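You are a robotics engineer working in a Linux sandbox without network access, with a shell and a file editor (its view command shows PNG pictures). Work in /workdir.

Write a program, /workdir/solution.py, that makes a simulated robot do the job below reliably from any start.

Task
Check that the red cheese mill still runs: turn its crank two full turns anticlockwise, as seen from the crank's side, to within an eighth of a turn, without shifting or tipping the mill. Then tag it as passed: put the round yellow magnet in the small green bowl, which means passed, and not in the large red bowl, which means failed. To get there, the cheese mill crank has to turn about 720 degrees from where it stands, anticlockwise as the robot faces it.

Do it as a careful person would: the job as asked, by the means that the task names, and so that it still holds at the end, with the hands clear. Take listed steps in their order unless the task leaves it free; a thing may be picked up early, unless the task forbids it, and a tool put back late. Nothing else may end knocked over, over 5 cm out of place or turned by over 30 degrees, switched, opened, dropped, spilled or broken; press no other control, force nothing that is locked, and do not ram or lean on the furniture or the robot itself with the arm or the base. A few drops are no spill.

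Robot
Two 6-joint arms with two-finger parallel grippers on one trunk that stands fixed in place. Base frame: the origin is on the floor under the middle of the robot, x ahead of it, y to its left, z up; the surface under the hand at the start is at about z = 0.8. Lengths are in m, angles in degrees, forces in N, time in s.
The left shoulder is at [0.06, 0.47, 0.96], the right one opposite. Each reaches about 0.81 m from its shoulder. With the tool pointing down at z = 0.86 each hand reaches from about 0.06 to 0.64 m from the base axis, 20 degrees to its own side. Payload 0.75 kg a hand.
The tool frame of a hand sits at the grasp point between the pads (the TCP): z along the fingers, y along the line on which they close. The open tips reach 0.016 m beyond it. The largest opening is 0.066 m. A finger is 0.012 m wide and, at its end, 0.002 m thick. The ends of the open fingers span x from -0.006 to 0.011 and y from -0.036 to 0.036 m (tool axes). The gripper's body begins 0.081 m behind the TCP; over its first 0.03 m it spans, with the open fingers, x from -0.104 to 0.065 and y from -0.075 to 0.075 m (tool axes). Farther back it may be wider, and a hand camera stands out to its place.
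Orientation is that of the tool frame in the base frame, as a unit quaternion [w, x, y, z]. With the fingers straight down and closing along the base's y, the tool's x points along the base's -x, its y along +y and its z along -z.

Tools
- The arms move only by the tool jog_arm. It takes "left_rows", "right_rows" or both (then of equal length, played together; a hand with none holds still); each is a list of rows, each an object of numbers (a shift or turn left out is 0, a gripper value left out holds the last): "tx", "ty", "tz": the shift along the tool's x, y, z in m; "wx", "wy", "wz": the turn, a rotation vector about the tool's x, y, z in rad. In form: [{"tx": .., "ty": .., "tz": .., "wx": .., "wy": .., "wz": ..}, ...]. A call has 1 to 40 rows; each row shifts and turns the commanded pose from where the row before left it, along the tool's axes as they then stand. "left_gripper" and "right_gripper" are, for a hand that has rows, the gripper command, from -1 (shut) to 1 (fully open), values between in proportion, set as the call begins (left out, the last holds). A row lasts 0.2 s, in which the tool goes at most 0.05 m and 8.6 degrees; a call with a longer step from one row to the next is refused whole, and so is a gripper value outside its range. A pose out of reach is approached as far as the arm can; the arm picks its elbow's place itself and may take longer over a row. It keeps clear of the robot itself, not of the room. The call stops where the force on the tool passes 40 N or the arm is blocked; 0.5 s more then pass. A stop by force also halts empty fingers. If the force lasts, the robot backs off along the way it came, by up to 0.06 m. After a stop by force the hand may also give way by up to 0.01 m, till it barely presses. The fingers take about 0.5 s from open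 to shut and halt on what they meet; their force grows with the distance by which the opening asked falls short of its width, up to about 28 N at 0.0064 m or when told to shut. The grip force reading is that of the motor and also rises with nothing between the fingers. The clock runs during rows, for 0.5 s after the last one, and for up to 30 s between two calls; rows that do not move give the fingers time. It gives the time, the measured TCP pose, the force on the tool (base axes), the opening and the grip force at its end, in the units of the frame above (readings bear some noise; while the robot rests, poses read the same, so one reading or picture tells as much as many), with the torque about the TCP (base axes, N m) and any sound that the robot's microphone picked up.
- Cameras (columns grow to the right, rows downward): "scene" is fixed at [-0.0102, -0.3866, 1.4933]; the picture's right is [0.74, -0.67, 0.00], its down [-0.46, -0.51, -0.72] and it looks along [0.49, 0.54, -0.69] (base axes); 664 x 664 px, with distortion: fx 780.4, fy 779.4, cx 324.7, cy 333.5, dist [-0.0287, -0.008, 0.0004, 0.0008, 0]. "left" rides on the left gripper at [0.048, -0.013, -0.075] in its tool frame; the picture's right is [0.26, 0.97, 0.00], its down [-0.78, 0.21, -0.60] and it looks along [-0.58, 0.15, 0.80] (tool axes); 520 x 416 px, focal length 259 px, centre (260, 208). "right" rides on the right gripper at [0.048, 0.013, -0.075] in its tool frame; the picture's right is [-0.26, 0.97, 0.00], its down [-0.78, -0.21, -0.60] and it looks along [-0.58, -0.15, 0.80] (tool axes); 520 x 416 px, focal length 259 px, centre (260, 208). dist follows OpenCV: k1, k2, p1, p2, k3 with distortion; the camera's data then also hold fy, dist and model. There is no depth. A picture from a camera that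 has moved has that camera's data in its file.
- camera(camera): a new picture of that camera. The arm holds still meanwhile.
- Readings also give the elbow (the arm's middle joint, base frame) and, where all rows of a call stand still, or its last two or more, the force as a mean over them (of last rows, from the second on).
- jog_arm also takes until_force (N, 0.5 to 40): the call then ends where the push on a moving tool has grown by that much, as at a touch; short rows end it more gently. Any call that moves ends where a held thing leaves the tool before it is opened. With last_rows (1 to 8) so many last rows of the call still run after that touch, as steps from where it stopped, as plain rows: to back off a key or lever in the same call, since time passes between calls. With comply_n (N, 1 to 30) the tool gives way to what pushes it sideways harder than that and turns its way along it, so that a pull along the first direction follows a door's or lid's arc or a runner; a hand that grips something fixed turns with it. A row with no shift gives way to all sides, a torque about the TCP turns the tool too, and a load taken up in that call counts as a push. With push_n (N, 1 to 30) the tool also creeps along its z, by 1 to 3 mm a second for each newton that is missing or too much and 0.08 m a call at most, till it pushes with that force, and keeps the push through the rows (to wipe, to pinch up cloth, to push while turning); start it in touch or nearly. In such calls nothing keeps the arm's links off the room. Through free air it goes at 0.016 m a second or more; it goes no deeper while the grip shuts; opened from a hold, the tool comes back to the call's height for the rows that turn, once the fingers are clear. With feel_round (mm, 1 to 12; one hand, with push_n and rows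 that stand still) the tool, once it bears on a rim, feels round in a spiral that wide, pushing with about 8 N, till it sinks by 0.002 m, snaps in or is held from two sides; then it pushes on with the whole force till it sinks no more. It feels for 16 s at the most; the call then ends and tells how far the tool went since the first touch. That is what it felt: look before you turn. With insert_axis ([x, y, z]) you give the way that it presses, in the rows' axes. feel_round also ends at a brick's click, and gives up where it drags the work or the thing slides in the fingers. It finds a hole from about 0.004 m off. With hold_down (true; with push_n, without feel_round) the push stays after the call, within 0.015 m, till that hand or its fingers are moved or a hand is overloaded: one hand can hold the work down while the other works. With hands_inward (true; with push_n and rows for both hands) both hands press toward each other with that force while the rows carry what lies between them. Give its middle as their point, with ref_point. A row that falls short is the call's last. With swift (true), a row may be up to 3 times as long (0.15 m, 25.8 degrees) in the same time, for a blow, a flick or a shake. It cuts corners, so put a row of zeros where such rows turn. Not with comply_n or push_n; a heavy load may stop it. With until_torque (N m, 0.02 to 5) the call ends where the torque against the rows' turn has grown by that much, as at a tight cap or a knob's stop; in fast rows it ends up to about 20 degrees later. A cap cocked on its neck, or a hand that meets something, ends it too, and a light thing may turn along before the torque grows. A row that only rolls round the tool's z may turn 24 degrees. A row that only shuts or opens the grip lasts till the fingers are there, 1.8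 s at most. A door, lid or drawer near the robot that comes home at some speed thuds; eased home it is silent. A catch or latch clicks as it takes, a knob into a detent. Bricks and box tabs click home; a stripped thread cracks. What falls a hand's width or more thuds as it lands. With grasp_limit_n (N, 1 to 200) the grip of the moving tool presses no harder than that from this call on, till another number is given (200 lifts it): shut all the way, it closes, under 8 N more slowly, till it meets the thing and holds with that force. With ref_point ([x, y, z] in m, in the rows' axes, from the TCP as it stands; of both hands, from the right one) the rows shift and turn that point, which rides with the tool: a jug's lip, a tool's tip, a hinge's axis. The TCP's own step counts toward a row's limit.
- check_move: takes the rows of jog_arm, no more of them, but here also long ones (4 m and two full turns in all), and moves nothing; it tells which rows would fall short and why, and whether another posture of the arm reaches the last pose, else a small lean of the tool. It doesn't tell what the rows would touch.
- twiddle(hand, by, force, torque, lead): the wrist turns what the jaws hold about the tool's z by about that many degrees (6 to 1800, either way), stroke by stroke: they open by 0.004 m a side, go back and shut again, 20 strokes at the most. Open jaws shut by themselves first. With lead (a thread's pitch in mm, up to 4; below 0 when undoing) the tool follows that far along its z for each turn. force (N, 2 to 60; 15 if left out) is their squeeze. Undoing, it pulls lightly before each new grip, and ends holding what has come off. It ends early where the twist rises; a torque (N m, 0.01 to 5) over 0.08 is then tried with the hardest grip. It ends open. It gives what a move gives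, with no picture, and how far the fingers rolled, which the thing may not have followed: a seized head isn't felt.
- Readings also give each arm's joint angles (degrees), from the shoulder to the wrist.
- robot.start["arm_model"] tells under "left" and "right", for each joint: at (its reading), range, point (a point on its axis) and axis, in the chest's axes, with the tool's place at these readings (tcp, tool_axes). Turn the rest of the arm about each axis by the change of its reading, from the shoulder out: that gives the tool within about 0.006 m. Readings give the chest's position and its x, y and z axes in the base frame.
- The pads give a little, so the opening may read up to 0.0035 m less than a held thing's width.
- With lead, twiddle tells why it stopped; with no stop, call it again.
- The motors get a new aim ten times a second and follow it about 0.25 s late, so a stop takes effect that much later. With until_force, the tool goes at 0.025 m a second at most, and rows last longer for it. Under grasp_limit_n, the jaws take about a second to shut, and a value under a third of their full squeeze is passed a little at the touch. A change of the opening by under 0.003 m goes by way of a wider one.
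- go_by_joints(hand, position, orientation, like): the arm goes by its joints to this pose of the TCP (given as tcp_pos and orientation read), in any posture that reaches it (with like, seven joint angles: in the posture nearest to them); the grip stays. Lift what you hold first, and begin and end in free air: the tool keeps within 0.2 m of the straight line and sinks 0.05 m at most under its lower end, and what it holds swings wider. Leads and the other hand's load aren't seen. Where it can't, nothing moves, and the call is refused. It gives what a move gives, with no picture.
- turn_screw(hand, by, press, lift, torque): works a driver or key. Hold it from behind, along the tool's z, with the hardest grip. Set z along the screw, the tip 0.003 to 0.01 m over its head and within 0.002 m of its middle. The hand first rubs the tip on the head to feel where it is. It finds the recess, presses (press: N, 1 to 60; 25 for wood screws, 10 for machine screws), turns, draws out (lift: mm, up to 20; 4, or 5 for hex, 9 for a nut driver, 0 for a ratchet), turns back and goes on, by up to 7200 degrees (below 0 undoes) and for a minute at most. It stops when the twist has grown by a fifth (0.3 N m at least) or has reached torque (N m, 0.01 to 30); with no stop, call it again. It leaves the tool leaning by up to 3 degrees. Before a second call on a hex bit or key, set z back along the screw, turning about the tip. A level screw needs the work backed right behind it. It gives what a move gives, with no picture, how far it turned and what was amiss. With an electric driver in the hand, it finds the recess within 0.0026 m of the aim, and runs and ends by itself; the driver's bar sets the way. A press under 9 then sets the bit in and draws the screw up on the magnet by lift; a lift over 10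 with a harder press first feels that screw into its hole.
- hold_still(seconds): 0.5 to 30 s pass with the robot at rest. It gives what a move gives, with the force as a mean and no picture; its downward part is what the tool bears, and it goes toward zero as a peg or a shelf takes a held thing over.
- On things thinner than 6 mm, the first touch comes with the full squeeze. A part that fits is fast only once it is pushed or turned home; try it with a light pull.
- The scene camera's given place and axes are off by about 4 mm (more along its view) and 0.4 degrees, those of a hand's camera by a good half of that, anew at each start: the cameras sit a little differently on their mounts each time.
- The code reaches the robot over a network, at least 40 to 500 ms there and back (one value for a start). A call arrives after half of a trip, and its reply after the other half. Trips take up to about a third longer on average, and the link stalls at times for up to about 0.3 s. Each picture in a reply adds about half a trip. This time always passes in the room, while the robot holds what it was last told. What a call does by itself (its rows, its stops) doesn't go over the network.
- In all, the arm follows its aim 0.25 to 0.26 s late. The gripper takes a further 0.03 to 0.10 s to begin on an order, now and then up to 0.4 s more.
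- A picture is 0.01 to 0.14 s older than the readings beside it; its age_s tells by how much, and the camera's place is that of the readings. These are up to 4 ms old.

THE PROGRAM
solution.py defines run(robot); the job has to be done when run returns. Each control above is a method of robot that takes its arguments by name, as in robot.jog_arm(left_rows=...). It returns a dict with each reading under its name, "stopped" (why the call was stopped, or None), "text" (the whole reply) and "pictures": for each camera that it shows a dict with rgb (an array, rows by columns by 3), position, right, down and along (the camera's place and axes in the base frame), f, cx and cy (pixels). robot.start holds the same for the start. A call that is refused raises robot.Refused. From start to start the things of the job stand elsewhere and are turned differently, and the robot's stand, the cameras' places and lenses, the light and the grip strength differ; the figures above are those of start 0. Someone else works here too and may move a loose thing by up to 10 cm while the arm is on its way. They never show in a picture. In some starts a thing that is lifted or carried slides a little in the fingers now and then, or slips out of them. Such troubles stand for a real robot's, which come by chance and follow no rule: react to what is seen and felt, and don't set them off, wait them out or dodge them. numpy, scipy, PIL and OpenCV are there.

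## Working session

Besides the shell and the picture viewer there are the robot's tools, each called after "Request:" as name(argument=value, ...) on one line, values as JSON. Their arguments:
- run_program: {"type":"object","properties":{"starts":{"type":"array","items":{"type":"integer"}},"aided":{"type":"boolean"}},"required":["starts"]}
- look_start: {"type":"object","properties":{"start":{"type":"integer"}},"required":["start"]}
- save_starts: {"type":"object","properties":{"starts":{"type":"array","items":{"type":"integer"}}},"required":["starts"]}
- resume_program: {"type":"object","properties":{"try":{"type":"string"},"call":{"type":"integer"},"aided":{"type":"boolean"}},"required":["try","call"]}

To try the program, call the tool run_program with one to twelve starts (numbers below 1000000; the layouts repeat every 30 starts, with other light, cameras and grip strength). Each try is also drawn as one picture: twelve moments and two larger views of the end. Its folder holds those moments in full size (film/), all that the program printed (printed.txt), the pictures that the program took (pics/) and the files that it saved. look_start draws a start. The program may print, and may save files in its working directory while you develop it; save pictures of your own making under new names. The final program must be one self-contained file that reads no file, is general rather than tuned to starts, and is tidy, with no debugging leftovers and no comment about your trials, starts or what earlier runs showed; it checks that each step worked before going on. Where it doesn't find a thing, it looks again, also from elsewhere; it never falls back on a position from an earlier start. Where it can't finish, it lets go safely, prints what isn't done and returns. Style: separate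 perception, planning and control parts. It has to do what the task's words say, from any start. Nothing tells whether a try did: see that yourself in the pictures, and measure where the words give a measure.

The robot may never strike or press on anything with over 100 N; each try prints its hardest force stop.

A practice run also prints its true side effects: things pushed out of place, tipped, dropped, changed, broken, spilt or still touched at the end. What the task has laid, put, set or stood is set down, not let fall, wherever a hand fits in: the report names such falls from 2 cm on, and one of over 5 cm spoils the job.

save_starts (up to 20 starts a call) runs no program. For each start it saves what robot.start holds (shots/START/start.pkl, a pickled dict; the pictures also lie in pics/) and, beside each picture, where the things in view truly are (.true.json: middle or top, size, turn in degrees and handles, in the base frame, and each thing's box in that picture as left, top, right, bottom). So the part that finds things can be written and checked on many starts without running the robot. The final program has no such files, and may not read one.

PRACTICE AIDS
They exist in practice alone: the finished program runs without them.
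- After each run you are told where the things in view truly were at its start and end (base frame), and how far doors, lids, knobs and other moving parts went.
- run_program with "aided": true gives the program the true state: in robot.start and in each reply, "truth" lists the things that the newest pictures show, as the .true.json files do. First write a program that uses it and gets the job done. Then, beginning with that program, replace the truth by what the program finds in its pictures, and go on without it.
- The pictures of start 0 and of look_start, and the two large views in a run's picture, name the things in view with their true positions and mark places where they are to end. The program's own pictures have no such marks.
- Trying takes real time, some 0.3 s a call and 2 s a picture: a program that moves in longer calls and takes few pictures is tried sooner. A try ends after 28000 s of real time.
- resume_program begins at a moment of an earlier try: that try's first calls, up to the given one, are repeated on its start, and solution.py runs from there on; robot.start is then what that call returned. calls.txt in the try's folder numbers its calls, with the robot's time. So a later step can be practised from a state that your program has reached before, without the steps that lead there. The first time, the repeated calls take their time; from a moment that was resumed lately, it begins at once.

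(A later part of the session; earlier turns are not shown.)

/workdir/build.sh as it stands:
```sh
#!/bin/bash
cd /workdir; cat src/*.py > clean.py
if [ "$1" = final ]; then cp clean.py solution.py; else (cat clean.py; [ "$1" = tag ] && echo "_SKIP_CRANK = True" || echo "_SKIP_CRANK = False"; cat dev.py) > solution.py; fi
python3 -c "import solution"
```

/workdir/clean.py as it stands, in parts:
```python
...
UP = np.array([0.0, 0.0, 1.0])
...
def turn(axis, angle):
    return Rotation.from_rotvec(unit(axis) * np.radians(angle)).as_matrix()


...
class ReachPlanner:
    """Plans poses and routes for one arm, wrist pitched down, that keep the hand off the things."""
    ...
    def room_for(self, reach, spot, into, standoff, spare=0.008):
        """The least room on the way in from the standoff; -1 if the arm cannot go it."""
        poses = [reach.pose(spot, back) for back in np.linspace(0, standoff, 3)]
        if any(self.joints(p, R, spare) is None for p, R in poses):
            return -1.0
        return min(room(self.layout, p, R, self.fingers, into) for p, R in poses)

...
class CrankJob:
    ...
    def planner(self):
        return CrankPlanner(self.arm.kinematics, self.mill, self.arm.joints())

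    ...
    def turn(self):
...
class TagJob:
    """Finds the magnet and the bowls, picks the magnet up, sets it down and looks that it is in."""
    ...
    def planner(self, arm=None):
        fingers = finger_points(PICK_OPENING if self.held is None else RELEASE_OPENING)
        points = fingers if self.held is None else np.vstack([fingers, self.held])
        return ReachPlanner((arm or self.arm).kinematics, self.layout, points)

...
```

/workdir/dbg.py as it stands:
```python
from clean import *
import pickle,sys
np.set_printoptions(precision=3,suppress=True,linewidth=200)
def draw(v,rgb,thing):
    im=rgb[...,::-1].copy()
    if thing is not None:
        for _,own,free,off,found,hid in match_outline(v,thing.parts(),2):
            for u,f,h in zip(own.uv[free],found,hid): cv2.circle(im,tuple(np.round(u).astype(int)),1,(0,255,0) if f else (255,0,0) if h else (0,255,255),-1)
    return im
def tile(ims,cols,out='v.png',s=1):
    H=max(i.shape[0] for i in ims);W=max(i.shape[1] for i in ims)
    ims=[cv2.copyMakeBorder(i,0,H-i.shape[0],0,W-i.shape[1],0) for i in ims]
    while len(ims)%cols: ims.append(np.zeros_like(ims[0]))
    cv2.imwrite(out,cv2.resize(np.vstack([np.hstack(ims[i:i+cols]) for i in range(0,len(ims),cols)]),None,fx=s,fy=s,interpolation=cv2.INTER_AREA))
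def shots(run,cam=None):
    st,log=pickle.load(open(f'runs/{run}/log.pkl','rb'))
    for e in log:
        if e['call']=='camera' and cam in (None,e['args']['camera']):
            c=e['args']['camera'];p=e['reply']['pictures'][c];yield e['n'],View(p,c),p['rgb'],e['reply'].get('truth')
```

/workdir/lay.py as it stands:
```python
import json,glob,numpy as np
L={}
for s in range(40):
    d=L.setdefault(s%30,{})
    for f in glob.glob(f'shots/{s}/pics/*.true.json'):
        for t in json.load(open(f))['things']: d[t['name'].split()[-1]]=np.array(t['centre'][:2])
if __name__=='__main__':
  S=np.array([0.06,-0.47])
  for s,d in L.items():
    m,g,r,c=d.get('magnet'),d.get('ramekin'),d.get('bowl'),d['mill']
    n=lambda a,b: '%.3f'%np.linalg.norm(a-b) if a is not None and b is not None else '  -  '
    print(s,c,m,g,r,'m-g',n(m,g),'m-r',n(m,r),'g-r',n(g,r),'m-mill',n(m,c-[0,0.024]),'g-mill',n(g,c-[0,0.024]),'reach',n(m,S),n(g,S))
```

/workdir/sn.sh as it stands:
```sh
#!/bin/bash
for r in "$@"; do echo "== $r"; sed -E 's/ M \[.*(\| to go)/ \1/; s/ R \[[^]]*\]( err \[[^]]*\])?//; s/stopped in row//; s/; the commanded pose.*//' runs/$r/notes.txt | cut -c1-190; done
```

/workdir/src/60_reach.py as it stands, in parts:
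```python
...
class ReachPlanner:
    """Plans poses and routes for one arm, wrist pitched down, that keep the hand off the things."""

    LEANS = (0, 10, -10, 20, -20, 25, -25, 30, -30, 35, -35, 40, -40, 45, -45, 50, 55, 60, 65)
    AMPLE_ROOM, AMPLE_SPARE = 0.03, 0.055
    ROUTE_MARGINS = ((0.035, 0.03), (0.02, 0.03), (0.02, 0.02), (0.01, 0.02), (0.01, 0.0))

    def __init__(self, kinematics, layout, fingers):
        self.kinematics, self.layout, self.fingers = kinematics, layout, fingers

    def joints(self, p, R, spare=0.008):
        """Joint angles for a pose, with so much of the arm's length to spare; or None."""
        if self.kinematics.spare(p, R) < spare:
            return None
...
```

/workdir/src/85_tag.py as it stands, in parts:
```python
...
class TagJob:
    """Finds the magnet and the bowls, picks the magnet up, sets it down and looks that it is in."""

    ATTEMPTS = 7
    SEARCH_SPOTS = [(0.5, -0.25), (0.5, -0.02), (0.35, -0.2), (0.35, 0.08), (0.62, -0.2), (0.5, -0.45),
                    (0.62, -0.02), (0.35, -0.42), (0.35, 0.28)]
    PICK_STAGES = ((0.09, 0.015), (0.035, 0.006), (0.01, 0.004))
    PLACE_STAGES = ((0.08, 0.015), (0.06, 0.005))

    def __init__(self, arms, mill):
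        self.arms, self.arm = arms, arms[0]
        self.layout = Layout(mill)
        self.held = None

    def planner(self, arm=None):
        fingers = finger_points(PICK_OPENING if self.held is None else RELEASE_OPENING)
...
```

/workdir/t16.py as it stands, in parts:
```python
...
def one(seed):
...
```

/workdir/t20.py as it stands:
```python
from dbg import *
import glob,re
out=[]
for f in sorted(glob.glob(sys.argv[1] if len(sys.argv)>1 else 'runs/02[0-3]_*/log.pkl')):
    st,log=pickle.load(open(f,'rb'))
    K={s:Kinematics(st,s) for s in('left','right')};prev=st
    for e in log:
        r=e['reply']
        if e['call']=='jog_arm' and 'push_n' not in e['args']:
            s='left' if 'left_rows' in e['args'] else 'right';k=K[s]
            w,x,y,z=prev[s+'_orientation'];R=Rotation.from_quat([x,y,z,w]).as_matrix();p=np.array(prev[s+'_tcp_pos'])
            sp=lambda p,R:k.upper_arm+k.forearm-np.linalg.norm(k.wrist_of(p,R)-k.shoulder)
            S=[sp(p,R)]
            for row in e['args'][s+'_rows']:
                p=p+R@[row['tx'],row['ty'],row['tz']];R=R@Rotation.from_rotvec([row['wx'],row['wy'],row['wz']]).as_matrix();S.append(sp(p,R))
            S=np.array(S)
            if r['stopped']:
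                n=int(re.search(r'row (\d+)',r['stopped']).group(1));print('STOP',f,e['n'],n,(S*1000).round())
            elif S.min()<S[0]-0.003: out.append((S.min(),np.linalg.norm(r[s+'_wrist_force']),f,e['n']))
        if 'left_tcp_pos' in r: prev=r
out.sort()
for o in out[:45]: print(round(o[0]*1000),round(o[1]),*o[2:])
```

```bash
cd /workdir && cat > t21.py <<'E'
from t16 import *
import clean
def two(seed):
    got=[]
    old=TagJob.close_in
    def ci(self,kind,offset_for,stages):
        r=old(self,kind,offset_for,stages);az=np.degrees(np.arctan2(-r.R[0,1],r.R[1,1]));lean=np.degrees(np.arcsin(-r.R[2,0]))
        got.append((round(az),round(lean),round(offset_for(lean)[1]*1000),round(self.planner().room_for(r,self.layout[kind].p,kind,stages[0][0])*1000)));return r
    TagJob.close_in=ci;r=one(seed);TagJob.close_in=old
    return r and (seed,r[4],r[2],r[3],got,r[-2])
if __name__=='__main__':
    for r in Pool(2).map(two,range(int(sys.argv[1]),int(sys.argv[2]))): print(*r)
E
python3 t21.py 0 60
```

```text
0 right ramekin [ 0.478 -0.086] [(20, 0, 0, 30), (60, 20, 17, 28)] 93
1 right magnet [ 0.456 -0.206] [(20, 0, 0, 25), (60, 20, 17, 37)] 74
2 right magnet [0.299 0.02 ] [(0, 10, 1, 78), (40, 25, 19, 43)] 55
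3 right magnet [0.428 0.007] [(0, 25, 4, 39), (-160, -35, 21, 17)] 48
4 right ramekin [ 0.647 -0.096] [(0, 0, 0, 49), (10, 55, 35, 21)] 53
5 right ramekin [ 0.646 -0.048] [(10, 20, 3, 66), (10, 65, 42, 33)] 49
6 right magnet [ 0.358 -0.263] [(0, 0, 0, 29), (60, 25, 18, 22)] 57
7 right ramekin [ 0.665 -0.189] [(0, 0, 0, 92), (-170, -35, 23, 20)] 43
8 right magnet [ 0.472 -0.237] [(20, 0, 0, 30), (-180, -30, 20, 19)] 75
9 right ramekin [ 0.409 -0.144] [(0, 0, 0, 29), (40, 0, 14, 51)] 99
10 right ramekin [ 0.58  -0.075] [(0, 0, 0, 53), (-170, -35, 23, 21)] 47
11 left magnet [ 0.346 -0.074] [(-20, 25, 4, 60), (-170, -40, 24, 23)] 34
12 left magnet [0.354 0.095] [(-10, 10, 1, 20), (-60, 10, 15, 54)] 63
13 right ramekin [ 0.595 -0.1  ] [(0, 0, 0, 43), (-180, -35, 23, 26)] 41
14 right ramekin [ 0.611 -0.106] [(0, 0, 0, 49), (-160, -35, 23, 37)] 47
15 right ramekin [ 0.511 -0.057] [(0, 10, 1, 29), (-180, -25, 15, 26)] 48
16 right magnet [ 0.446 -0.227] [(-10, 0, 0, 28), (50, 10, 14, 36)] 31
17 right ramekin [0.54  0.059] [(20, 20, 3, 57), (50, 50, 33, 39)] 40
18 right magnet [ 0.383 -0.23 ] [(0, 0, 0, 42), (40, 10, 14, 32)] 127
19 right magnet [ 0.484 -0.18 ] [(0, 0, 0, 24), (40, 50, 32, 42)] 54
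20 right magnet [ 0.389 -0.26 ] [(150, -25, 4, 28), (40, 10, 13, 60)] 61
21 right ramekin [ 0.631 -0.126] [(0, 0, 0, 27), (-140, -30, 20, 4)] 30
22 right magnet [ 0.463 -0.069] [(10, 10, 1, 55), (40, 35, 24, 19)] 44
23 right ramekin [ 0.472 -0.082] [(20, 30, 4, 23), (20, 10, 13, 17)] 56
24 left magnet [ 0.38  -0.026] [(-40, 40, 6, 19), (-60, 35, 25, 31)] 48
25 right magnet [ 0.467 -0.111] [(30, 20, 3, 26), (50, 30, 22, 46)] 57
26 right magnet [ 0.426 -0.011] [(10, 20, 3, 42), (-160, -20, 13, 31)] 52
27 right ramekin [ 0.533 -0.032] [(0, 0, 0, 57), (50, 30, 20, 25)] 48
28 right ramekin [ 0.626 -0.09 ] [(0, 0, 0, 73), (10, 50, 32, 17)] 46
29 right magnet [ 0.403 -0.16 ] [(0, 0, 0, 64), (40, 40, 26, 28)] 74
30 right magnet [ 0.35  -0.168] [(0, 0, 0, 56), (150, -10, 14, 25)] 46
31 right ramekin [ 0.594 -0.071] [(0, 0, 0, 40), (-170, -40, 26, 20)] 47
32 right magnet [ 0.299 -0.111] [(0, 0, 0, 73), (40, 25, 18, 44)] 54
33 right magnet [ 0.372 -0.154] [(0, 0, 0, 43), (-160, -35, 23, 15)] 54
34 right magnet [ 0.576 -0.242] [(-180, -25, 4, 15), (-180, -30, 22, 19)] 66
35 right magnet [0.49  0.009] [(20, 30, 4, 34), (40, 50, 33, 42)] 49
36 right magnet [ 0.443 -0.193] [(0, 10, 1, 25), (-170, -25, 15, 52)] 55
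37 right ramekin [ 0.661 -0.307] [(0, 0, 0, 91), (-180, -30, 20, 19)] 75
38 right magnet [ 0.404 -0.191] [(0, 0, 0, 72), (-180, -30, 20, 19)] 74
39 right magnet [ 0.306 -0.295] [(0, 0, 0, 58), (40, 10, 14, 31)] 162
40 right ramekin [ 0.583 -0.262] [(0, 0, 0, 54), (-180, -30, 20, 19)] 128
41 left ramekin [ 0.563 -0.009] [(-20, 25, 4, 58), (160, -45, 28, 20)] 37
42 right ramekin [ 0.359 -0.071] [(50, 40, 6, 27), (50, 0, 13, 40)] 48
43 right ramekin [ 0.557 -0.059] [(0, 0, 0, 40), (50, 35, 23, 29)] 63
44 right magnet [ 0.471 -0.072] [(10, 10, 1, 80), (-10, 65, 42, 26)] 50
45 right magnet [ 0.312 -0.212] [(0, 0, 0, 27), (50, 30, 20, 28)] 96
46 right ramekin [ 0.544 -0.079] [(-180, 0, 0, 28), (-160, -25, 18, 35)] 57
47 right ramekin [0.526 0.033] [(20, 20, 3, 40), (50, 45, 30, 43)] 52
48 right magnet [ 0.375 -0.251] [(0, 0, 0, 46), (40, 10, 14, 30)] 131
49 right magnet [ 0.385 -0.252] [(0, 0, 0, 32), (40, 50, 32, 41)] 52
50 right ramekin [ 0.536 -0.1  ] [(110, -30, 4, 23), (40, 20, 13, 44)] 64
51 right ramekin [ 0.586 -0.013] [(10, 0, 0, 36), (-150, -45, 29, 17)] 44
52 right ramekin [ 0.532 -0.114] [(10, 20, 3, 23), (150, -30, 18, 28)] 40
53 right magnet [ 0.412 -0.238] [(10, 10, 1, 24), (40, 25, 19, 28)] 63
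54 right magnet [0.367 0.093] [(20, 40, 6, 30), (30, 10, 13, 25)] 54
55 right ramekin [ 0.564 -0.027] [(0, 0, 0, 51), (40, 40, 26, 44)] 55
56 right ramekin [ 0.531 -0.011] [(10, 10, 1, 44), (40, 35, 24, 43)] 53
57 right ramekin [ 0.475 -0.09 ] [(-10, 0, 0, 32), (40, 10, 14, 48)] 62
58 right magnet [ 0.467 -0.064] [(-10, 25, 4, 22), (40, 20, 17, 41)] 47
59 right magnet [ 0.468 -0.241] [(0, 0, 0, 72), (40, 40, 26, 29)] 75
```

```bash
cd /workdir && cat > t22.py <<'E'
from t21 import *
def three(a):
    ReachPlanner.AMPLE_SPARE=a[1];return two(a[0])
if __name__=='__main__':
    S=[3,4,5,8,11,17,19,21,22,28,29,31,35,41,44,47,49,51,55,59]
    V=[1e-6,0.04,0.055]
    R=Pool(2).map(three,[(s,v) for s in S for v in V])
    for i,s in enumerate(S): print(s,*[f"{r[1][0]} {r[4]} {r[5]} |" for r in R[3*i:3*i+3]])
E
python3 t22.py
```

```text
3 r [(0, 10, 1, 33), (-180, -30, 19, 20)] 15 | r [(0, 20, 3, 39), (-170, -30, 18, 19)] 35 | r [(0, 25, 4, 39), (-160, -35, 21, 17)] 48 |
4 r [(0, 0, 0, 49), (-160, -35, 23, 18)] 16 | r [(0, 0, 0, 49), (10, 50, 32, 20)] 43 | r [(0, 0, 0, 49), (10, 55, 35, 21)] 53 |
5 r [(10, 10, 1, 64), (-150, -40, 25, 18)] 9 | r [(20, 10, 1, 58), (20, 55, 35, 19)] 33 | r [(10, 20, 3, 66), (10, 65, 42, 33)] 49 |
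8 r [(20, 0, 0, 30), (-180, -30, 20, 19)] 75 | r [(20, 0, 0, 30), (-180, -30, 20, 19)] 75 | r [(20, 0, 0, 30), (-180, -30, 20, 19)] 75 |
11 l [(-20, 10, 1, 44), (-160, -35, 22, 22)] 8 | l [(-20, 20, 3, 62), (-170, -40, 25, 22)] 34 | l [(-20, 25, 4, 60), (-170, -40, 24, 23)] 34 |
17 r [(10, 10, 1, 47), (50, 40, 27, 33)] 13 | r [(10, 20, 3, 54), (50, 50, 33, 39)] 40 | r [(20, 20, 3, 57), (50, 50, 33, 39)] 40 |
19 r [(0, 0, 0, 24), (50, 35, 23, 30)] 9 | r [(0, 0, 0, 24), (40, 45, 29, 43)] 41 | r [(0, 0, 0, 24), (40, 50, 32, 42)] 54 |
21 r [(0, 0, 0, 27), (-140, -30, 20, 4)] 30 | r [(0, 0, 0, 27), (-140, -30, 20, 4)] 30 | r [(0, 0, 0, 27), (-140, -30, 20, 4)] 30 |
22 r [(0, 0, 0, 45), (40, 25, 18, 24)] 11 | r [(10, 10, 1, 55), (40, 30, 21, 22)] 28 | r [(10, 10, 1, 55), (40, 35, 24, 19)] 44 |
28 r [(0, 0, 0, 73), (-170, -30, 20, 19)] 9 | r [(0, 0, 0, 73), (-170, -40, 26, 19)] 36 | r [(0, 0, 0, 73), (10, 50, 32, 17)] 46 |
29 r [(0, 0, 0, 64), (-170, -20, 17, 40)] 11 | r [(0, 0, 0, 64), (-170, -30, 20, 51)] 38 | r [(0, 0, 0, 64), (40, 40, 26, 28)] 74 |
31 r [(0, 0, 0, 40), (-180, -30, 20, 19)] 11 | r [(0, 0, 0, 40), (-170, -35, 23, 20)] 34 | r [(0, 0, 0, 40), (-170, -40, 26, 20)] 47 |
35 r [(10, 20, 3, 30), (40, 40, 27, 36)] 13 | r [(20, 25, 4, 31), (40, 45, 30, 43)] 35 | r [(20, 30, 4, 34), (40, 50, 33, 42)] 49 |
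41 l [(-10, 10, 1, 53), (160, -35, 22, 19)] 11 | l [(-10, 20, 3, 66), (160, -45, 28, 20)] 35 | l [(-20, 25, 4, 58), (160, -45, 28, 20)] 37 |
44 r [(0, 0, 0, 78), (-170, -35, 23, 17)] 12 | r [(10, 10, 1, 80), (-160, -40, 25, 13)] 33 | r [(10, 10, 1, 80), (-10, 65, 42, 26)] 50 |
47 r [(10, 10, 1, 34), (50, 35, 24, 40)] 16 | r [(10, 20, 3, 41), (50, 40, 27, 44)] 41 | r [(20, 20, 3, 40), (50, 45, 30, 43)] 52 |
49 r [(0, 0, 0, 32), (40, 35, 23, 22)] 9 | r [(0, 0, 0, 32), (40, 45, 29, 43)] 39 | r [(0, 0, 0, 32), (40, 50, 32, 41)] 52 |
51 r [(10, 0, 0, 36), (-160, -35, 23, 18)] 9 | r [(10, 0, 0, 36), (-160, -45, 29, 18)] 35 | r [(10, 0, 0, 36), (-150, -45, 29, 17)] 44 |
55 r [(0, 0, 0, 51), (40, 30, 20, 31)] 24 | r [(0, 0, 0, 51), (40, 35, 23, 41)] 40 | r [(0, 0, 0, 51), (40, 40, 26, 44)] 55 |
59 r [(0, 0, 0, 72), (-170, -20, 17, 40)] 13 | r [(0, 0, 0, 72), (-170, -30, 20, 47)] 39 | r [(0, 0, 0, 72), (40, 40, 26, 29)] 75 |
```

```bash
cd /workdir && sed -i 's/AMPLE_ROOM, AMPLE_SPARE = 0.03, 0.055/AMPLE_ROOM, AMPLE_SPARE = 0.03, 0.04/; s/ROUTE_MARGINS = ((0.035, 0.03), (0.02, 0.03), (0.02, 0.02), (0.01, 0.02), (0.01, 0.0))/ROUTE_MARGINS = ((0.035, 0.025), (0.02, 0.025), (0.01, 0.02), (0.01, 0.0))/' src/60_reach.py && ./build.sh tag && grep -n "AMPLE_SPARE =\|ROUTE_MARGINS =" solution.py && time python3 t16.py 150 240
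```

```text
866:    AMPLE_ROOM, AMPLE_SPARE = 0.03, 0.04
867:    ROUTE_MARGINS = ((0.035, 0.025), (0.02, 0.025), (0.01, 0.02), (0.01, 0.0))
[22.   29.45 31.9  36.25 44.5 ]
90 90 max t 12.9 mean 5.2188888888888885
real	4m2.754s
user	7m43.871s
sys	0m0.346s
```

Request:
run_program(starts=[57,58,54,72,71,87,53,59], aided=true)

```text
start 57: the program ran to its end; ended at 82 s after 36 calls; force stops 0; side effects: none; picture: runs/024_start57/film.png
truly, at the start (base frame, m): cheese mill crank middle [0.482, 0.15, 0.9], turned to -0.0 degrees (shut 0.0, open 360.0); fridge magnet middle [0.376, -0.058, 0.804], turned 113.0 degrees; ramekin middle [0.566, -0.077, 0.821], turned 32.0 degrees; mixing bowl middle [0.54, -0.334, 0.836], turned 90.0 degrees; rotary cheese mill middle [0.56, 0.144, 0.923], turned 180.0 degrees
truly, at the end (base frame, m): cheese mill crank middle [0.482, 0.15, 0.9], turned to -0.0 degrees (shut 0.0, open 360.0); fridge magnet middle [0.574, -0.085, 0.808], turned -34.0 degrees; ramekin middle [0.572, -0.084, 0.821], turned 29.0 degrees; rotary cheese mill middle [0.56, 0.144, 0.923], turned 180.0 degrees; mixing bowl middle [0.54, -0.334, 0.836], turned 90.0 degrees
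truly, parts that move: cheese mill crank turns from 0 (shut) to 360 (open) degrees: -0 at the start, -0 to -0 on the way, -0 at the end; dog walking cupboard door turns from 0 (shut) to 88 (open) degrees: 0 at the start, 0 to 0 on the way, 0 at the end
Done: the crank has turned 0 degrees and the magnet lies in the green bowl.

start 58: the program ran to its end; ended at 79 s after 33 calls; force stops 0; side effects: none; picture: runs/024_start58/film.png
truly, at the start (base frame, m): cheese mill crank middle [0.482, 0.15, 0.9], turned to -0.0 degrees (shut 0.0, open 360.0); fridge magnet middle [0.405, -0.056, 0.804], turned -150.0 degrees; ramekin middle [0.538, -0.082, 0.821], turned 9.0 degrees; rotary cheese mill middle [0.56, 0.144, 0.923], turned 180.0 degrees; mixing bowl middle [0.588, -0.28, 0.836], turned 90.0 degrees
truly, at the end (base frame, m): cheese mill crank middle [0.482, 0.15, 0.9], turned to -0.0 degrees (shut 0.0, open 360.0); fridge magnet middle [0.545, -0.069, 0.808], turned -120.0 degrees; ramekin middle [0.54, -0.073, 0.821], turned 6.0 degrees; rotary cheese mill middle [0.56, 0.144, 0.923], turned 180.0 degrees
truly, parts that move: cheese mill crank turns from 0 (shut) to 360 (open) degrees: -0 at the start, -0 to -0 on the way, -0 at the end; dog walking cupboard door turns from 0 (shut) to 88 (open) degrees: 0 at the start, 0 to 0 on the way, 0 at the end
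Done: the crank has turned 0 degrees and the magnet lies in the green bowl.

start 54: the program ran to its end; ended at 65 s after 27 calls; force stops 0; side effects: none; picture: runs/024_start54/film.png
truly, at the start (base frame, m): cheese mill crank middle [0.432, 0.1, 0.9], turned to -0.0 degrees (shut 0.0, open 360.0); fridge magnet middle [0.307, 0.018, 0.804], turned -33.0 degrees; ramekin middle [0.42, -0.083, 0.821], turned -44.0 degrees; rotary cheese mill middle [0.51, 0.094, 0.923], turned 180.0 degrees; mixing bowl middle [0.49, -0.257, 0.836], turned 90.0 degrees
truly, at the end (base frame, m): cheese mill crank middle [0.432, 0.1, 0.9], turned to -0.0 degrees (shut 0.0, open 360.0); fridge magnet middle [0.417, -0.081, 0.808], turned -4.0 degrees; ramekin middle [0.418, -0.08, 0.821], turned -43.0 degrees; mixing bowl middle [0.49, -0.257, 0.836], turned 90.0 degrees; rotary cheese mill middle [0.51, 0.094, 0.923], turned 180.0 degrees
truly, parts that move: cheese mill crank turns from 0 (shut) to 360 (open) degrees: -0 at the start, -0 to -0 on the way, -0 at the end; dog walking cupboard door turns from 0 (shut) to 88 (open) degrees: 0 at the start, 0 to 0 on the way, 0 at the end
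Done: the crank has turned 0 degrees and the magnet lies in the green bowl.

start 72: the program ran to its end; ended at 87 s after 32 calls; force stops 0; side effects: none; picture: runs/024_start72/film.png
truly, at the start (base frame, m): cheese mill crank middle [0.432, 0.2, 0.9], turned to -0.0 degrees (shut 0.0, open 360.0); fridge magnet middle [0.398, 0.128, 0.804], turned -147.0 degrees; ramekin middle [0.35, -0.017, 0.821], turned 70.0 degrees; mixing bowl middle [0.49, -0.175, 0.836], turned 90.0 degrees; rotary cheese mill middle [0.51, 0.194, 0.923], turned -180.0 degrees
truly, at the end (base frame, m): cheese mill crank middle [0.432, 0.2, 0.9], turned to -0.0 degrees (shut 0.0, open 360.0); fridge magnet middle [0.344, -0.023, 0.808], turned 179.0 degrees; ramekin middle [0.345, -0.017, 0.821], turned 75.0 degrees; rotary cheese mill middle [0.51, 0.194, 0.923], turned -180.0 degrees; mixing bowl middle [0.49, -0.175, 0.836], turned 90.0 degrees
truly, parts that move: cheese mill crank turns from 0 (shut) to 360 (open) degrees: -0 at the start, -0 to -0 on the way, -0 at the end; dog walking cupboard door turns from 0 (shut) to 88 (open) degrees: 0 at the start, 0 to 0 on the way, 0 at the end
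Done: the crank has turned 0 degrees and the magnet lies in the green bowl.

start 71: the program ran to its end; ended at 94 s after 37 calls; force stops 0; side effects: none; picture: runs/024_start71/film.png
truly, at the start (base frame, m): cheese mill crank middle [0.432, 0.2, 0.9], turned to -0.0 degrees (shut 0.0, open 360.0); fridge magnet middle [0.29, -0.085, 0.804], turned -146.0 degrees; ramekin middle [0.528, 0.035, 0.821], turned -25.0 degrees; mixing bowl middle [0.49, -0.169, 0.836], turned 90.0 degrees; rotary cheese mill middle [0.51, 0.194, 0.923], turned -180.0 degrees
truly, at the end (base frame, m): cheese mill crank middle [0.432, 0.2, 0.9], turned to -0.0 degrees (shut 0.0, open 360.0); fridge magnet middle [0.529, 0.036, 0.808], turned 54.0 degrees; ramekin middle [0.528, 0.035, 0.821], turned -26.0 degrees; rotary cheese mill middle [0.51, 0.194, 0.923], turned -180.0 degrees; mixing bowl middle [0.49, -0.169, 0.836], turned 90.0 degrees
truly, parts that move: cheese mill crank turns from 0 (shut) to 360 (open) degrees: -0 at the start, -0 to -0 on the way, -0 at the end
Done: the crank has turned 0 degrees and the magnet lies in the green bowl.

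start 87: the program ran to its end; ended at 97 s after 39 calls; force stops 0; side effects: none; picture: runs/024_start87/film.png
truly, at the start (base frame, m): cheese mill crank middle [0.482, 0.15, 0.9], turned to -0.0 degrees (shut 0.0, open 360.0); fridge magnet middle [0.376, -0.058, 0.804], turned 113.0 degrees; ramekin middle [0.566, -0.077, 0.821], turned 32.0 degrees; rotary cheese mill middle [0.56, 0.144, 0.923], turned -180.0 degrees; mixing bowl middle [0.54, -0.334, 0.836], turned 90.0 degrees
truly, at the end (base frame, m): cheese mill crank middle [0.482, 0.15, 0.9], turned to -0.0 degrees (shut 0.0, open 360.0); fridge magnet middle [0.58, -0.081, 0.808], turned -55.0 degrees; ramekin middle [0.574, -0.081, 0.821], turned 19.0 degrees; rotary cheese mill middle [0.56, 0.144, 0.923], turned -180.0 degrees; mixing bowl middle [0.54, -0.334, 0.836], turned 90.0 degrees
truly, parts that move: cheese mill crank turns from 0 (shut) to 360 (open) degrees: -0 at the start, -0 to -0 on the way, -0 at the end; dog walking cupboard door turns from 0 (shut) to 88 (open) degrees: 0 at the start, 0 to 0 on the way, 0 at the end
Done: the crank has turned 0 degrees and the magnet lies in the green bowl.

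start 53: the program ran to its end; ended at 86 s after 32 calls; force stops 0; side effects: none; picture: runs/024_start53/film.png
truly, at the start (base frame, m): cheese mill crank middle [0.482, 0.15, 0.9], turned to -0.0 degrees (shut 0.0, open 360.0); fridge magnet middle [0.416, -0.147, 0.804], turned -115.0 degrees; ramekin middle [0.484, -0.027, 0.821], turned -167.0 degrees; mixing bowl middle [0.54, -0.211, 0.836], turned 90.0 degrees; rotary cheese mill middle [0.56, 0.144, 0.923], turned 180.0 degrees
truly, at the end (base frame, m): cheese mill crank middle [0.482, 0.15, 0.9], turned to -0.0 degrees (shut 0.0, open 360.0); fridge magnet middle [0.489, -0.027, 0.808], turned 65.0 degrees; ramekin middle [0.484, -0.027, 0.821], turned -167.0 degrees; rotary cheese mill middle [0.56, 0.144, 0.923], turned 180.0 degrees
truly, parts that move: cheese mill crank turns from 0 (shut) to 360 (open) degrees: -0 at the start, -0 to -0 on the way, -0 at the end; dog walking cupboard door turns from 0 (shut) to 88 (open) degrees: 0 at the start, 0 to 0 on the way, 0 at the end
Done: the crank has turned 0 degrees and the magnet lies in the green bowl.

start 59: the program ran to its end; ended at 70 s after 34 calls; force stops 0; side effects: none; picture: runs/024_start59/film.png
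truly, at the start (base frame, m): cheese mill crank middle [0.532, 0.15, 0.9], turned to -0.0 degrees (shut 0.0, open 360.0); fridge magnet middle [0.419, -0.214, 0.804], turned -160.0 degrees; ramekin middle [0.595, -0.099, 0.821], turned -100.0 degrees; rotary cheese mill middle [0.61, 0.144, 0.923], turned 180.0 degrees; mixing bowl middle [0.59, -0.441, 0.836], turned 90.0 degrees
truly, at the end (base frame, m): cheese mill crank middle [0.532, 0.15, 0.9], turned to -0.0 degrees (shut 0.0, open 360.0); fridge magnet middle [0.602, -0.105, 0.808], turned 25.0 degrees; ramekin middle [0.597, -0.104, 0.821], turned -109.0 degrees
truly, parts that move: cheese mill crank turns from 0 (shut) to 360 (open) degrees: -0 at the start, -0 to -0 on the way, -0 at the end
Done: the crank has turned 0 degrees and the magnet lies in the green bowl.
```

```bash
cd /workdir && for s in 57 58 87 59 72; do ./sn.sh 024_start$s | grep -A12 "grip 0.0 " | grep -v cpu | cut -c1-150; done; python3 t20.py 'runs/024_*/log.pkl' | head -12
```

```text
  #23 grip 0.0 -> 0.0282 [ 0.3776 -0.115   0.816 ] [2.4, 0.6, 6.4]
  reach R GreenBowl az -160 lean -30 merit -27 room 35 cost 20
#27 t=59 right GreenBowl,MillBody off [  2. -14.  -2.] w 0.0283 | to go tool [-2. 12. 80.] dz -70 F [-13.2, -11.2, 0.5] z 0.9064 
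#29 t=61 right GreenBowl,MillBody off [  1. -13.  -3.] w 0.0283 | to go tool [-3. -0. 60.] dz -54 F [-17.3, -14.6, 0.7] z 0.8883 
  #31 grip 0.036 -> 0.0361 [ 0.5765 -0.0718  0.8352] [-16.3, -13.7, 2.4]
#33 t=70 right GreenBowl,Magnet,MillBody off [  8. -21.  -2.] w 0.0361 | to go tool [ 8.  9. 74.] dz -60 F [19.9, 15.9, -4.5] z 0.8963 TAGGED
  #36 grip 0.066 -> 0.0659 [ 0.1966 -0.3336  1.1036] [9.3, 6.2, 6.2]
  #20 grip 0.0 -> 0.0286 [ 0.3517 -0.0215  0.818 ] [-1.1, -1.7, 7.1]
  reach R GreenBowl az 40 lean 20 merit -17 room 28 cost 17
#23 t=54 right GreenBowl off [ 2. 17.  1.] w 0.0286 | to go tool [-10.  16.  86.] dz -77 F [-18.9, -14.1, -1.6] z 0.914 
#25 t=57 right GreenBowl off [ 1. 18. -1.] w 0.0286 | to go tool [ 2.  1. 80.] dz -76 F [-17.8, -16.4, -3.1] z 0.9107 
#27 t=59 right GreenBowl off [ 1. 17. -2.] w 0.0286 | to go tool [ 3. -1. 60.] dz -58 F [-12.7, -11.3, 1.5] z 0.8919 
  #29 grip 0.036 -> 0.0365 [ 0.5481 -0.0705  0.8332] [-20.3, -16.5, 0.9]
#31 t=70 right GreenBowl,Magnet off [ 3. 26. -1.] w 0.0365 | to go tool [-9.  6. 74.] dz -66 F [21.1, 17.8, -2.0] z 0.9018 TAGGED
  #33 grip 0.066 -> 0.0659 [ 0.1966 -0.3339  1.1055] [8.1, 5.2, 5.0]
  #26 grip 0.0 -> 0.0285 [ 0.3893 -0.1127  0.8157] [1.5, -1.4, 12.3]
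  reach R GreenBowl az -150 lean -25 merit -26 room 27 cost 18
#30 t=70 right GreenBowl,MillBody off [  4. -10.   1.] w 0.0285 | to go tool [-2. 13. 82.] dz -76 F [-15.0, -12.2, -1.4] z 0.9125 
#32 t=73 right GreenBowl off [  2. -10.  -0.] w 0.0285 | to go tool [-2. -2. 61.] dz -57 F [-20.3, -17.1, -0.9] z 0.8923 
  #34 grip 0.036 -> 0.0351 [ 0.5759 -0.074   0.8364] [-18.9, -15.2, 1.4]
#36 t=82 right GreenBowl,Magnet off [ 11. -15.   1.] w 0.0351 | to go tool [ 8.  6. 76.] dz -65 F [21.7, 17.5, -1.4] z 0.9018 TAGGED
  #39 grip 0.066 -> 0.0661 [ 0.1958 -0.3352  1.1049] [6.3, 8.0, 6.2]
  #20 grip 0.0 -> 0.0284 [ 0.4552 -0.2719  0.8163] [-7.6, -3.3, 3.8]
  reach R GreenBowl az -160 lean -25 merit -25 room 39 cost 18
#23 t=46 right GreenBowl off [ 6. -9. -9.] w 0.0284 | to go tool [  2. -15.  87.] dz -78 F [-18.2, -13.8, -1.4] z 0.9032 
#25 t=48 right GreenBowl off [ 7. -8. -6.] w 0.0284 | to go tool [ 3.  1. 80.] dz -71 F [-19.4, -16.1, -1.5] z 0.8996 
#27 t=49 right GreenBowl off [ 6. -8. -6.] w 0.0284 | to go tool [ 1. -1. 58.] dz -53 F [-20.3, -14.8, -0.4] z 0.8811 
  #29 grip 0.036 -> 0.0359 [ 0.6031 -0.0957  0.8302] [-25.6, -17.4, 2.2]
#31 t=58 right GreenBowl,Magnet off [  9. -13.  -5.] w 0.0358 | to go tool [ 5.  5. 69.] dz -60 F [21.9, 16.6, -1.9] z 0.8894 TAGGED
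  #34 grip 0.066 -> 0.0655 [ 0.1977 -0.3366  1.1029] [6.4, 7.5, 8.0]
  #21 grip 0.0 -> 0.0284 [0.3229 0.1319 0.8186] [2.1, -2.6, 9.2]
  reach L GreenBowl az -60 lean 10 merit -15 room 54 cost 15
#24 t=69 left GreenBowl,RedBowl off [-13.  -2.   1.] w 0.0279 | to go tool [ 1. -1. 77.] dz -76 F [-8.5, 15.2, -0.9] z 0.9077 
#26 t=71 left GreenBowl,RedBowl off [-12.  -2.   0.] w 0.0279 | to go tool [-1.  2. 61.] dz -60 F [1.4, -2.1, 6.3] z 0.8909 
  #28 grip 0.036 -> 0.0358 [ 0.3433 -0.0227  0.8328] [-10.1, 16.6, 1.7]
#30 t=80 left GreenBowl,Magnet,RedBowl off [-18.  -2.   1.] w 0.0358 | to go tool [ 2. -4. 73.] dz -73 F [1.9, -2.0, -8.3] z 0.9044 TAGGED
  #32 grip 0.066 -> 0.0658 [0.195  0.3018 1.1054] [4.7, -7.6, 3.0]
30 29 runs/024_start59/log.pkl 28
30 17 runs/024_start71/log.pkl 6
32 29 runs/024_start71/log.pkl 4
34 31 runs/024_start71/log.pkl 31
36 26 runs/024_start54/log.pkl 16
39 26 runs/024_start87/log.pkl 33
39 24 runs/024_start54/log.pkl 7
42 29 runs/024_start58/log.pkl 28
44 29 runs/024_start58/log.pkl 7
45 26 runs/024_start53/log.pkl 27
46 25 runs/024_start59/log.pkl 26
49 27 runs/024_start53/log.pkl 23
```

```bash
cd /workdir && cat t9.py; cat runs/024_start87/calls.txt | tail -14 | cut -c1-150
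```

```text
from dbg import *
run=sys.argv[1];ns=[int(x) for x in sys.argv[2:]];ims=[]
for n,v,rgb,tr in shots(run):
    if n in ns:
        im=rgb
        for k in (Magnet,GreenBowl):
            im=draw(v,im,find_round(v,k))[...,::-1]
        im=im[...,::-1].copy();cv2.putText(im,str(n),(5,20),0,0.7,(255,255,255),2);ims.append(im)
tile(ims,3)
26 53.9 s jog_arm
27 55.4 s jog_arm
28 65.4 s jog_arm
29 70.1 s jog_arm
30 70.3 s camera
31 72.6 s jog_arm
32 72.8 s camera
33 77.2 s jog_arm
34 78.7 s jog_arm
35 82.4 s jog_arm
36 82.6 s camera
37 92.1 s jog_arm
38 95.0 s jog_arm
39 96.5 s jog_arm
```

```bash
cd /workdir && cat > t23.py <<'E'
from dbg import *
import glob
for f in sorted(glob.glob(sys.argv[1])):
    st,log=pickle.load(open(f+'/log.pkl','rb'))
    idx=[i for i,e in enumerate(log) if e['call']=='jog_arm' and any(k.endswith('gripper') and abs(v-(2*0.036/0.066-1))<0.01 for k,v in e['args'].items())]
    if not idx: continue
    i=idx[-1];s='left' if 'left_rows' in log[i]['args'] else 'right'
    def pose(r):
        w,x,y,z=r[s+'_orientation'];return np.array(r[s+'_tcp_pos']),Rotation.from_quat([x,y,z,w]).as_matrix()
    if log[i-2]['call']!='camera' or log[i+2]['call']!='camera': continue
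    p0,R0=pose(log[i-3]['reply']);p1,R1=pose(log[i-1]['reply']);p2,R2=pose(log[i]['reply']);p3,R3=pose(log[i+1]['reply'])
    tr=lambda e,n:[np.array(t['centre']) for t in e['reply']['truth'] if n in t['name']]
    b0=tr(log[i-2],'ramekin');b1=tr(log[i+2],'ramekin');m=tr(log[i+2],'magnet')
    if not(b0 and b1 and m): continue
    az=np.degrees(np.arctan2(-R0[0,1],R0[1,1]));lean=np.degrees(np.arcsin(-R0[2,0]));A=turn(UP,az)*np.sign(lean if abs(lean)>3 else 1)
    Rv=lambda a,b:Rotation.from_matrix(a.T@b).as_rotvec(degrees=True).round(1)
    print(f[5:],s[0],f'az {az:4.0f} lean {lean:3.0f} down',(R0.T@(p1-p0)*1000).round(),Rv(R0,R1),'up',(R0.T@(p3-p0)*1000).round(),'nudge',(A.T@(b1[0]-b0[0])*1000).round()[:2],'magnet',(A.T@(m[0]-b0[0])*1000).round()[:2])
E
python3 t23.py 'runs/02[014]_*'
```

```text
020_start70 r az  180 lean -25 down [-0. -3. 60.] [1.2 0.1 0.3] up [  6.  -3. -20.] nudge [ 1. -1.] magnet [ 6. -5.]
020_start73 r az   50 lean  10 down [ 2.  1. 62.] [0.5 0.4 0. ] up [  1.   1. -14.] nudge [ 0. -4.] magnet [ 5. -4.]
020_start75 r az  170 lean -10 down [-5.  2. 68.] [-0.6 -1.   0.2] up [-5.  1. -3.] nudge [4. 1.] magnet [ 9. -0.]
020_start78 r az   30 lean  10 down [ 1.  2. 63.] [-0.2  0.6 -0.1] up [ -0.  -1. -16.] nudge [-0. -2.] magnet [ 1. -2.]
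020_start82 r az   40 lean  25 down [ 2. -2. 61.] [ 0.5  0.2 -0.2] up [  4.  -1. -17.] nudge [0. 0.] magnet [1. 1.]
020_start85 r az -170 lean -20 down [ 5. -0. 58.] [ 0.3  0.7 -0.3] up [ -1.  -1. -15.] nudge [0. 0.] magnet [4. 0.]
020_start90 r az  150 lean -20 down [-2.  1. 60.] [ 0.2 -0.2  0.3] up [ -3.   2. -17.] nudge [ 4. -2.] magnet [ 8. -4.]
020_start92 r az   40 lean  20 down [-2. -0. 60.] [-0.1  0.3 -0. ] up [ -0.   1. -13.] nudge [-2. -4.] magnet [ 4. -8.]
020_start94 r az -180 lean -31 down [-2.  2. 59.] [-0.1 -0.4  0.3] up [ -5.   3. -14.] nudge [0. 0.] magnet [6. 1.]
020_start96 r az -170 lean -10 down [-4.  2. 62.] [-0.4 -0.3 -0.3] up [ -4.  -0. -15.] nudge [-1. -1.] magnet [ 5. -1.]
020_start98 r az  180 lean -30 down [-0. -4. 59.] [ 0.4 -0.1 -0.2] up [ -3.  -2. -17.] nudge [0. 0.] magnet [3. 0.]
021_start42 r az   60 lean   0 down [-0.  5. 63.] [-0.   0.5 -0.5] up [  1.   4. -11.] nudge [0. 0.] magnet [2. 1.]
021_start76 r az   40 lean  10 down [ 0. -1. 61.] [-0.2 -0.  -0.5] up [  3.  -1. -15.] nudge [1. 2.] magnet [3. 9.]
021_start77 r az   30 lean  50 down [ 0.  4. 59.] [-1.6  0.4 -0.5] up [  3.  -3. -16.] nudge [0. 1.] magnet [-0. -1.]
021_start79 r az   40 lean  40 down [ 3.  2. 61.] [-0.3  0.1  0.1] up [  5.  -1. -15.] nudge [-0.  1.] magnet [-1. -0.]
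021_start80 r az   50 lean  -1 down [-2.  2. 47.] [-0.3 -1.3  0. ] up [ -0.   2. -22.] nudge [0. 0.] magnet [-0. -1.]
021_start81 r az -160 lean -35 down [-3. -1. 58.] [ 0.1 -0.1 -0.2] up [ -0.  -2. -17.] nudge [-0. -1.] magnet [ 5. -4.]
021_start84 r az   20 lean  11 down [ 2. -2. 66.] [0.3 0.3 0.2] up [ 1.  1. -9.] nudge [1. 6.] magnet [5. 8.]
021_start87 r az -170 lean -20 down [ 0.  0. 58.] [-0.4 -0.4 -0.1] up [ -2.  -2. -13.] nudge [ 2. -5.] magnet [ 8. -8.]
021_start91 r az   60 lean  10 down [-3. -0. 59.] [-0.  -0.6  0.4] up [ -0.  -0. -14.] nudge [0. 0.] magnet [5. 1.]
021_start95 r az   40 lean  40 down [-1.  2. 60.] [-0.2  0.1  0.3] up [  4.   1. -14.] nudge [ 0. -3.] magnet [-2. -1.]
021_start97 r az  180 lean -30 down [ 0. -3. 64.] [0.6 0.4 0. ] up [ -2.  -2. -13.] nudge [-0.  3.] magnet [4. 8.]
021_start99 r az   60 lean  -0 down [ 1.  1. 62.] [0.2 0.3 0. ] up [  1.   1. -13.] nudge [0. 0.] magnet [-0.  1.]
024_start53 r az -160 lean -20 down [ 1.  4. 61.] [-0.1 -0.2  0.1] up [ -2.   2. -18.] nudge [0. 0.] magnet [ 5. -2.]
024_start54 r az   20 lean   1 down [ 3. -1. 65.] [ 0.1  0.4 -0.4] up [ 2. -1.  1.] nudge [-1.  4.] magnet [-2.  3.]
024_start57 r az -160 lean -30 down [-2. -1. 60.] [-0.1  0.2 -0.2] up [ -7.  -1. -13.] nudge [ 3. -9.] magnet [  5. -10.]
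024_start58 r az   40 lean  20 down [ 1. -1. 62.] [ 0.   0.2 -0.1] up [  4.  -1. -12.] nudge [7. 6.] magnet [14.  5.]
024_start59 r az -160 lean -25 down [ 3. -1. 58.] [-0.  -0.1  0.2] up [ -3.  -1. -11.] nudge [ 0. -5.] magnet [ 5. -8.]
024_start71 r az -150 lean -40 down [-1.  1. 61.] [ 0.1 -0.4 -0.2] up [ -2.   0. -16.] nudge [0. 0.] magnet [1. 0.]
024_start72 l az  -60 lean  10 down [-4.  3. 59.] [ 0.1 -0.7  0.1] up [ -1.   1. -14.] nudge [-2. -4.] magnet [ 2. -8.]
024_start87 r az -150 lean -25 down [-2. -0. 62.] [-0.1 -0.1 -0. ] up [ -5.   0. -13.] nudge [ 5. -7.] magnet [ 10. -10.]
```

```bash
cd /workdir && sed -i 's/PLACE_STAGES = ((0.08, 0.015), (0.06, 0.005))/PLACE_STAGES = ((0.08, 0.015), (0.055, 0.007), (0.032, 0.004))/' src/85_tag.py && ./build.sh tag && grep -n "PLACE_STAGES =" solution.py
```

```text
1196:    PLACE_STAGES = ((0.08, 0.015), (0.055, 0.007), (0.032, 0.004))
```

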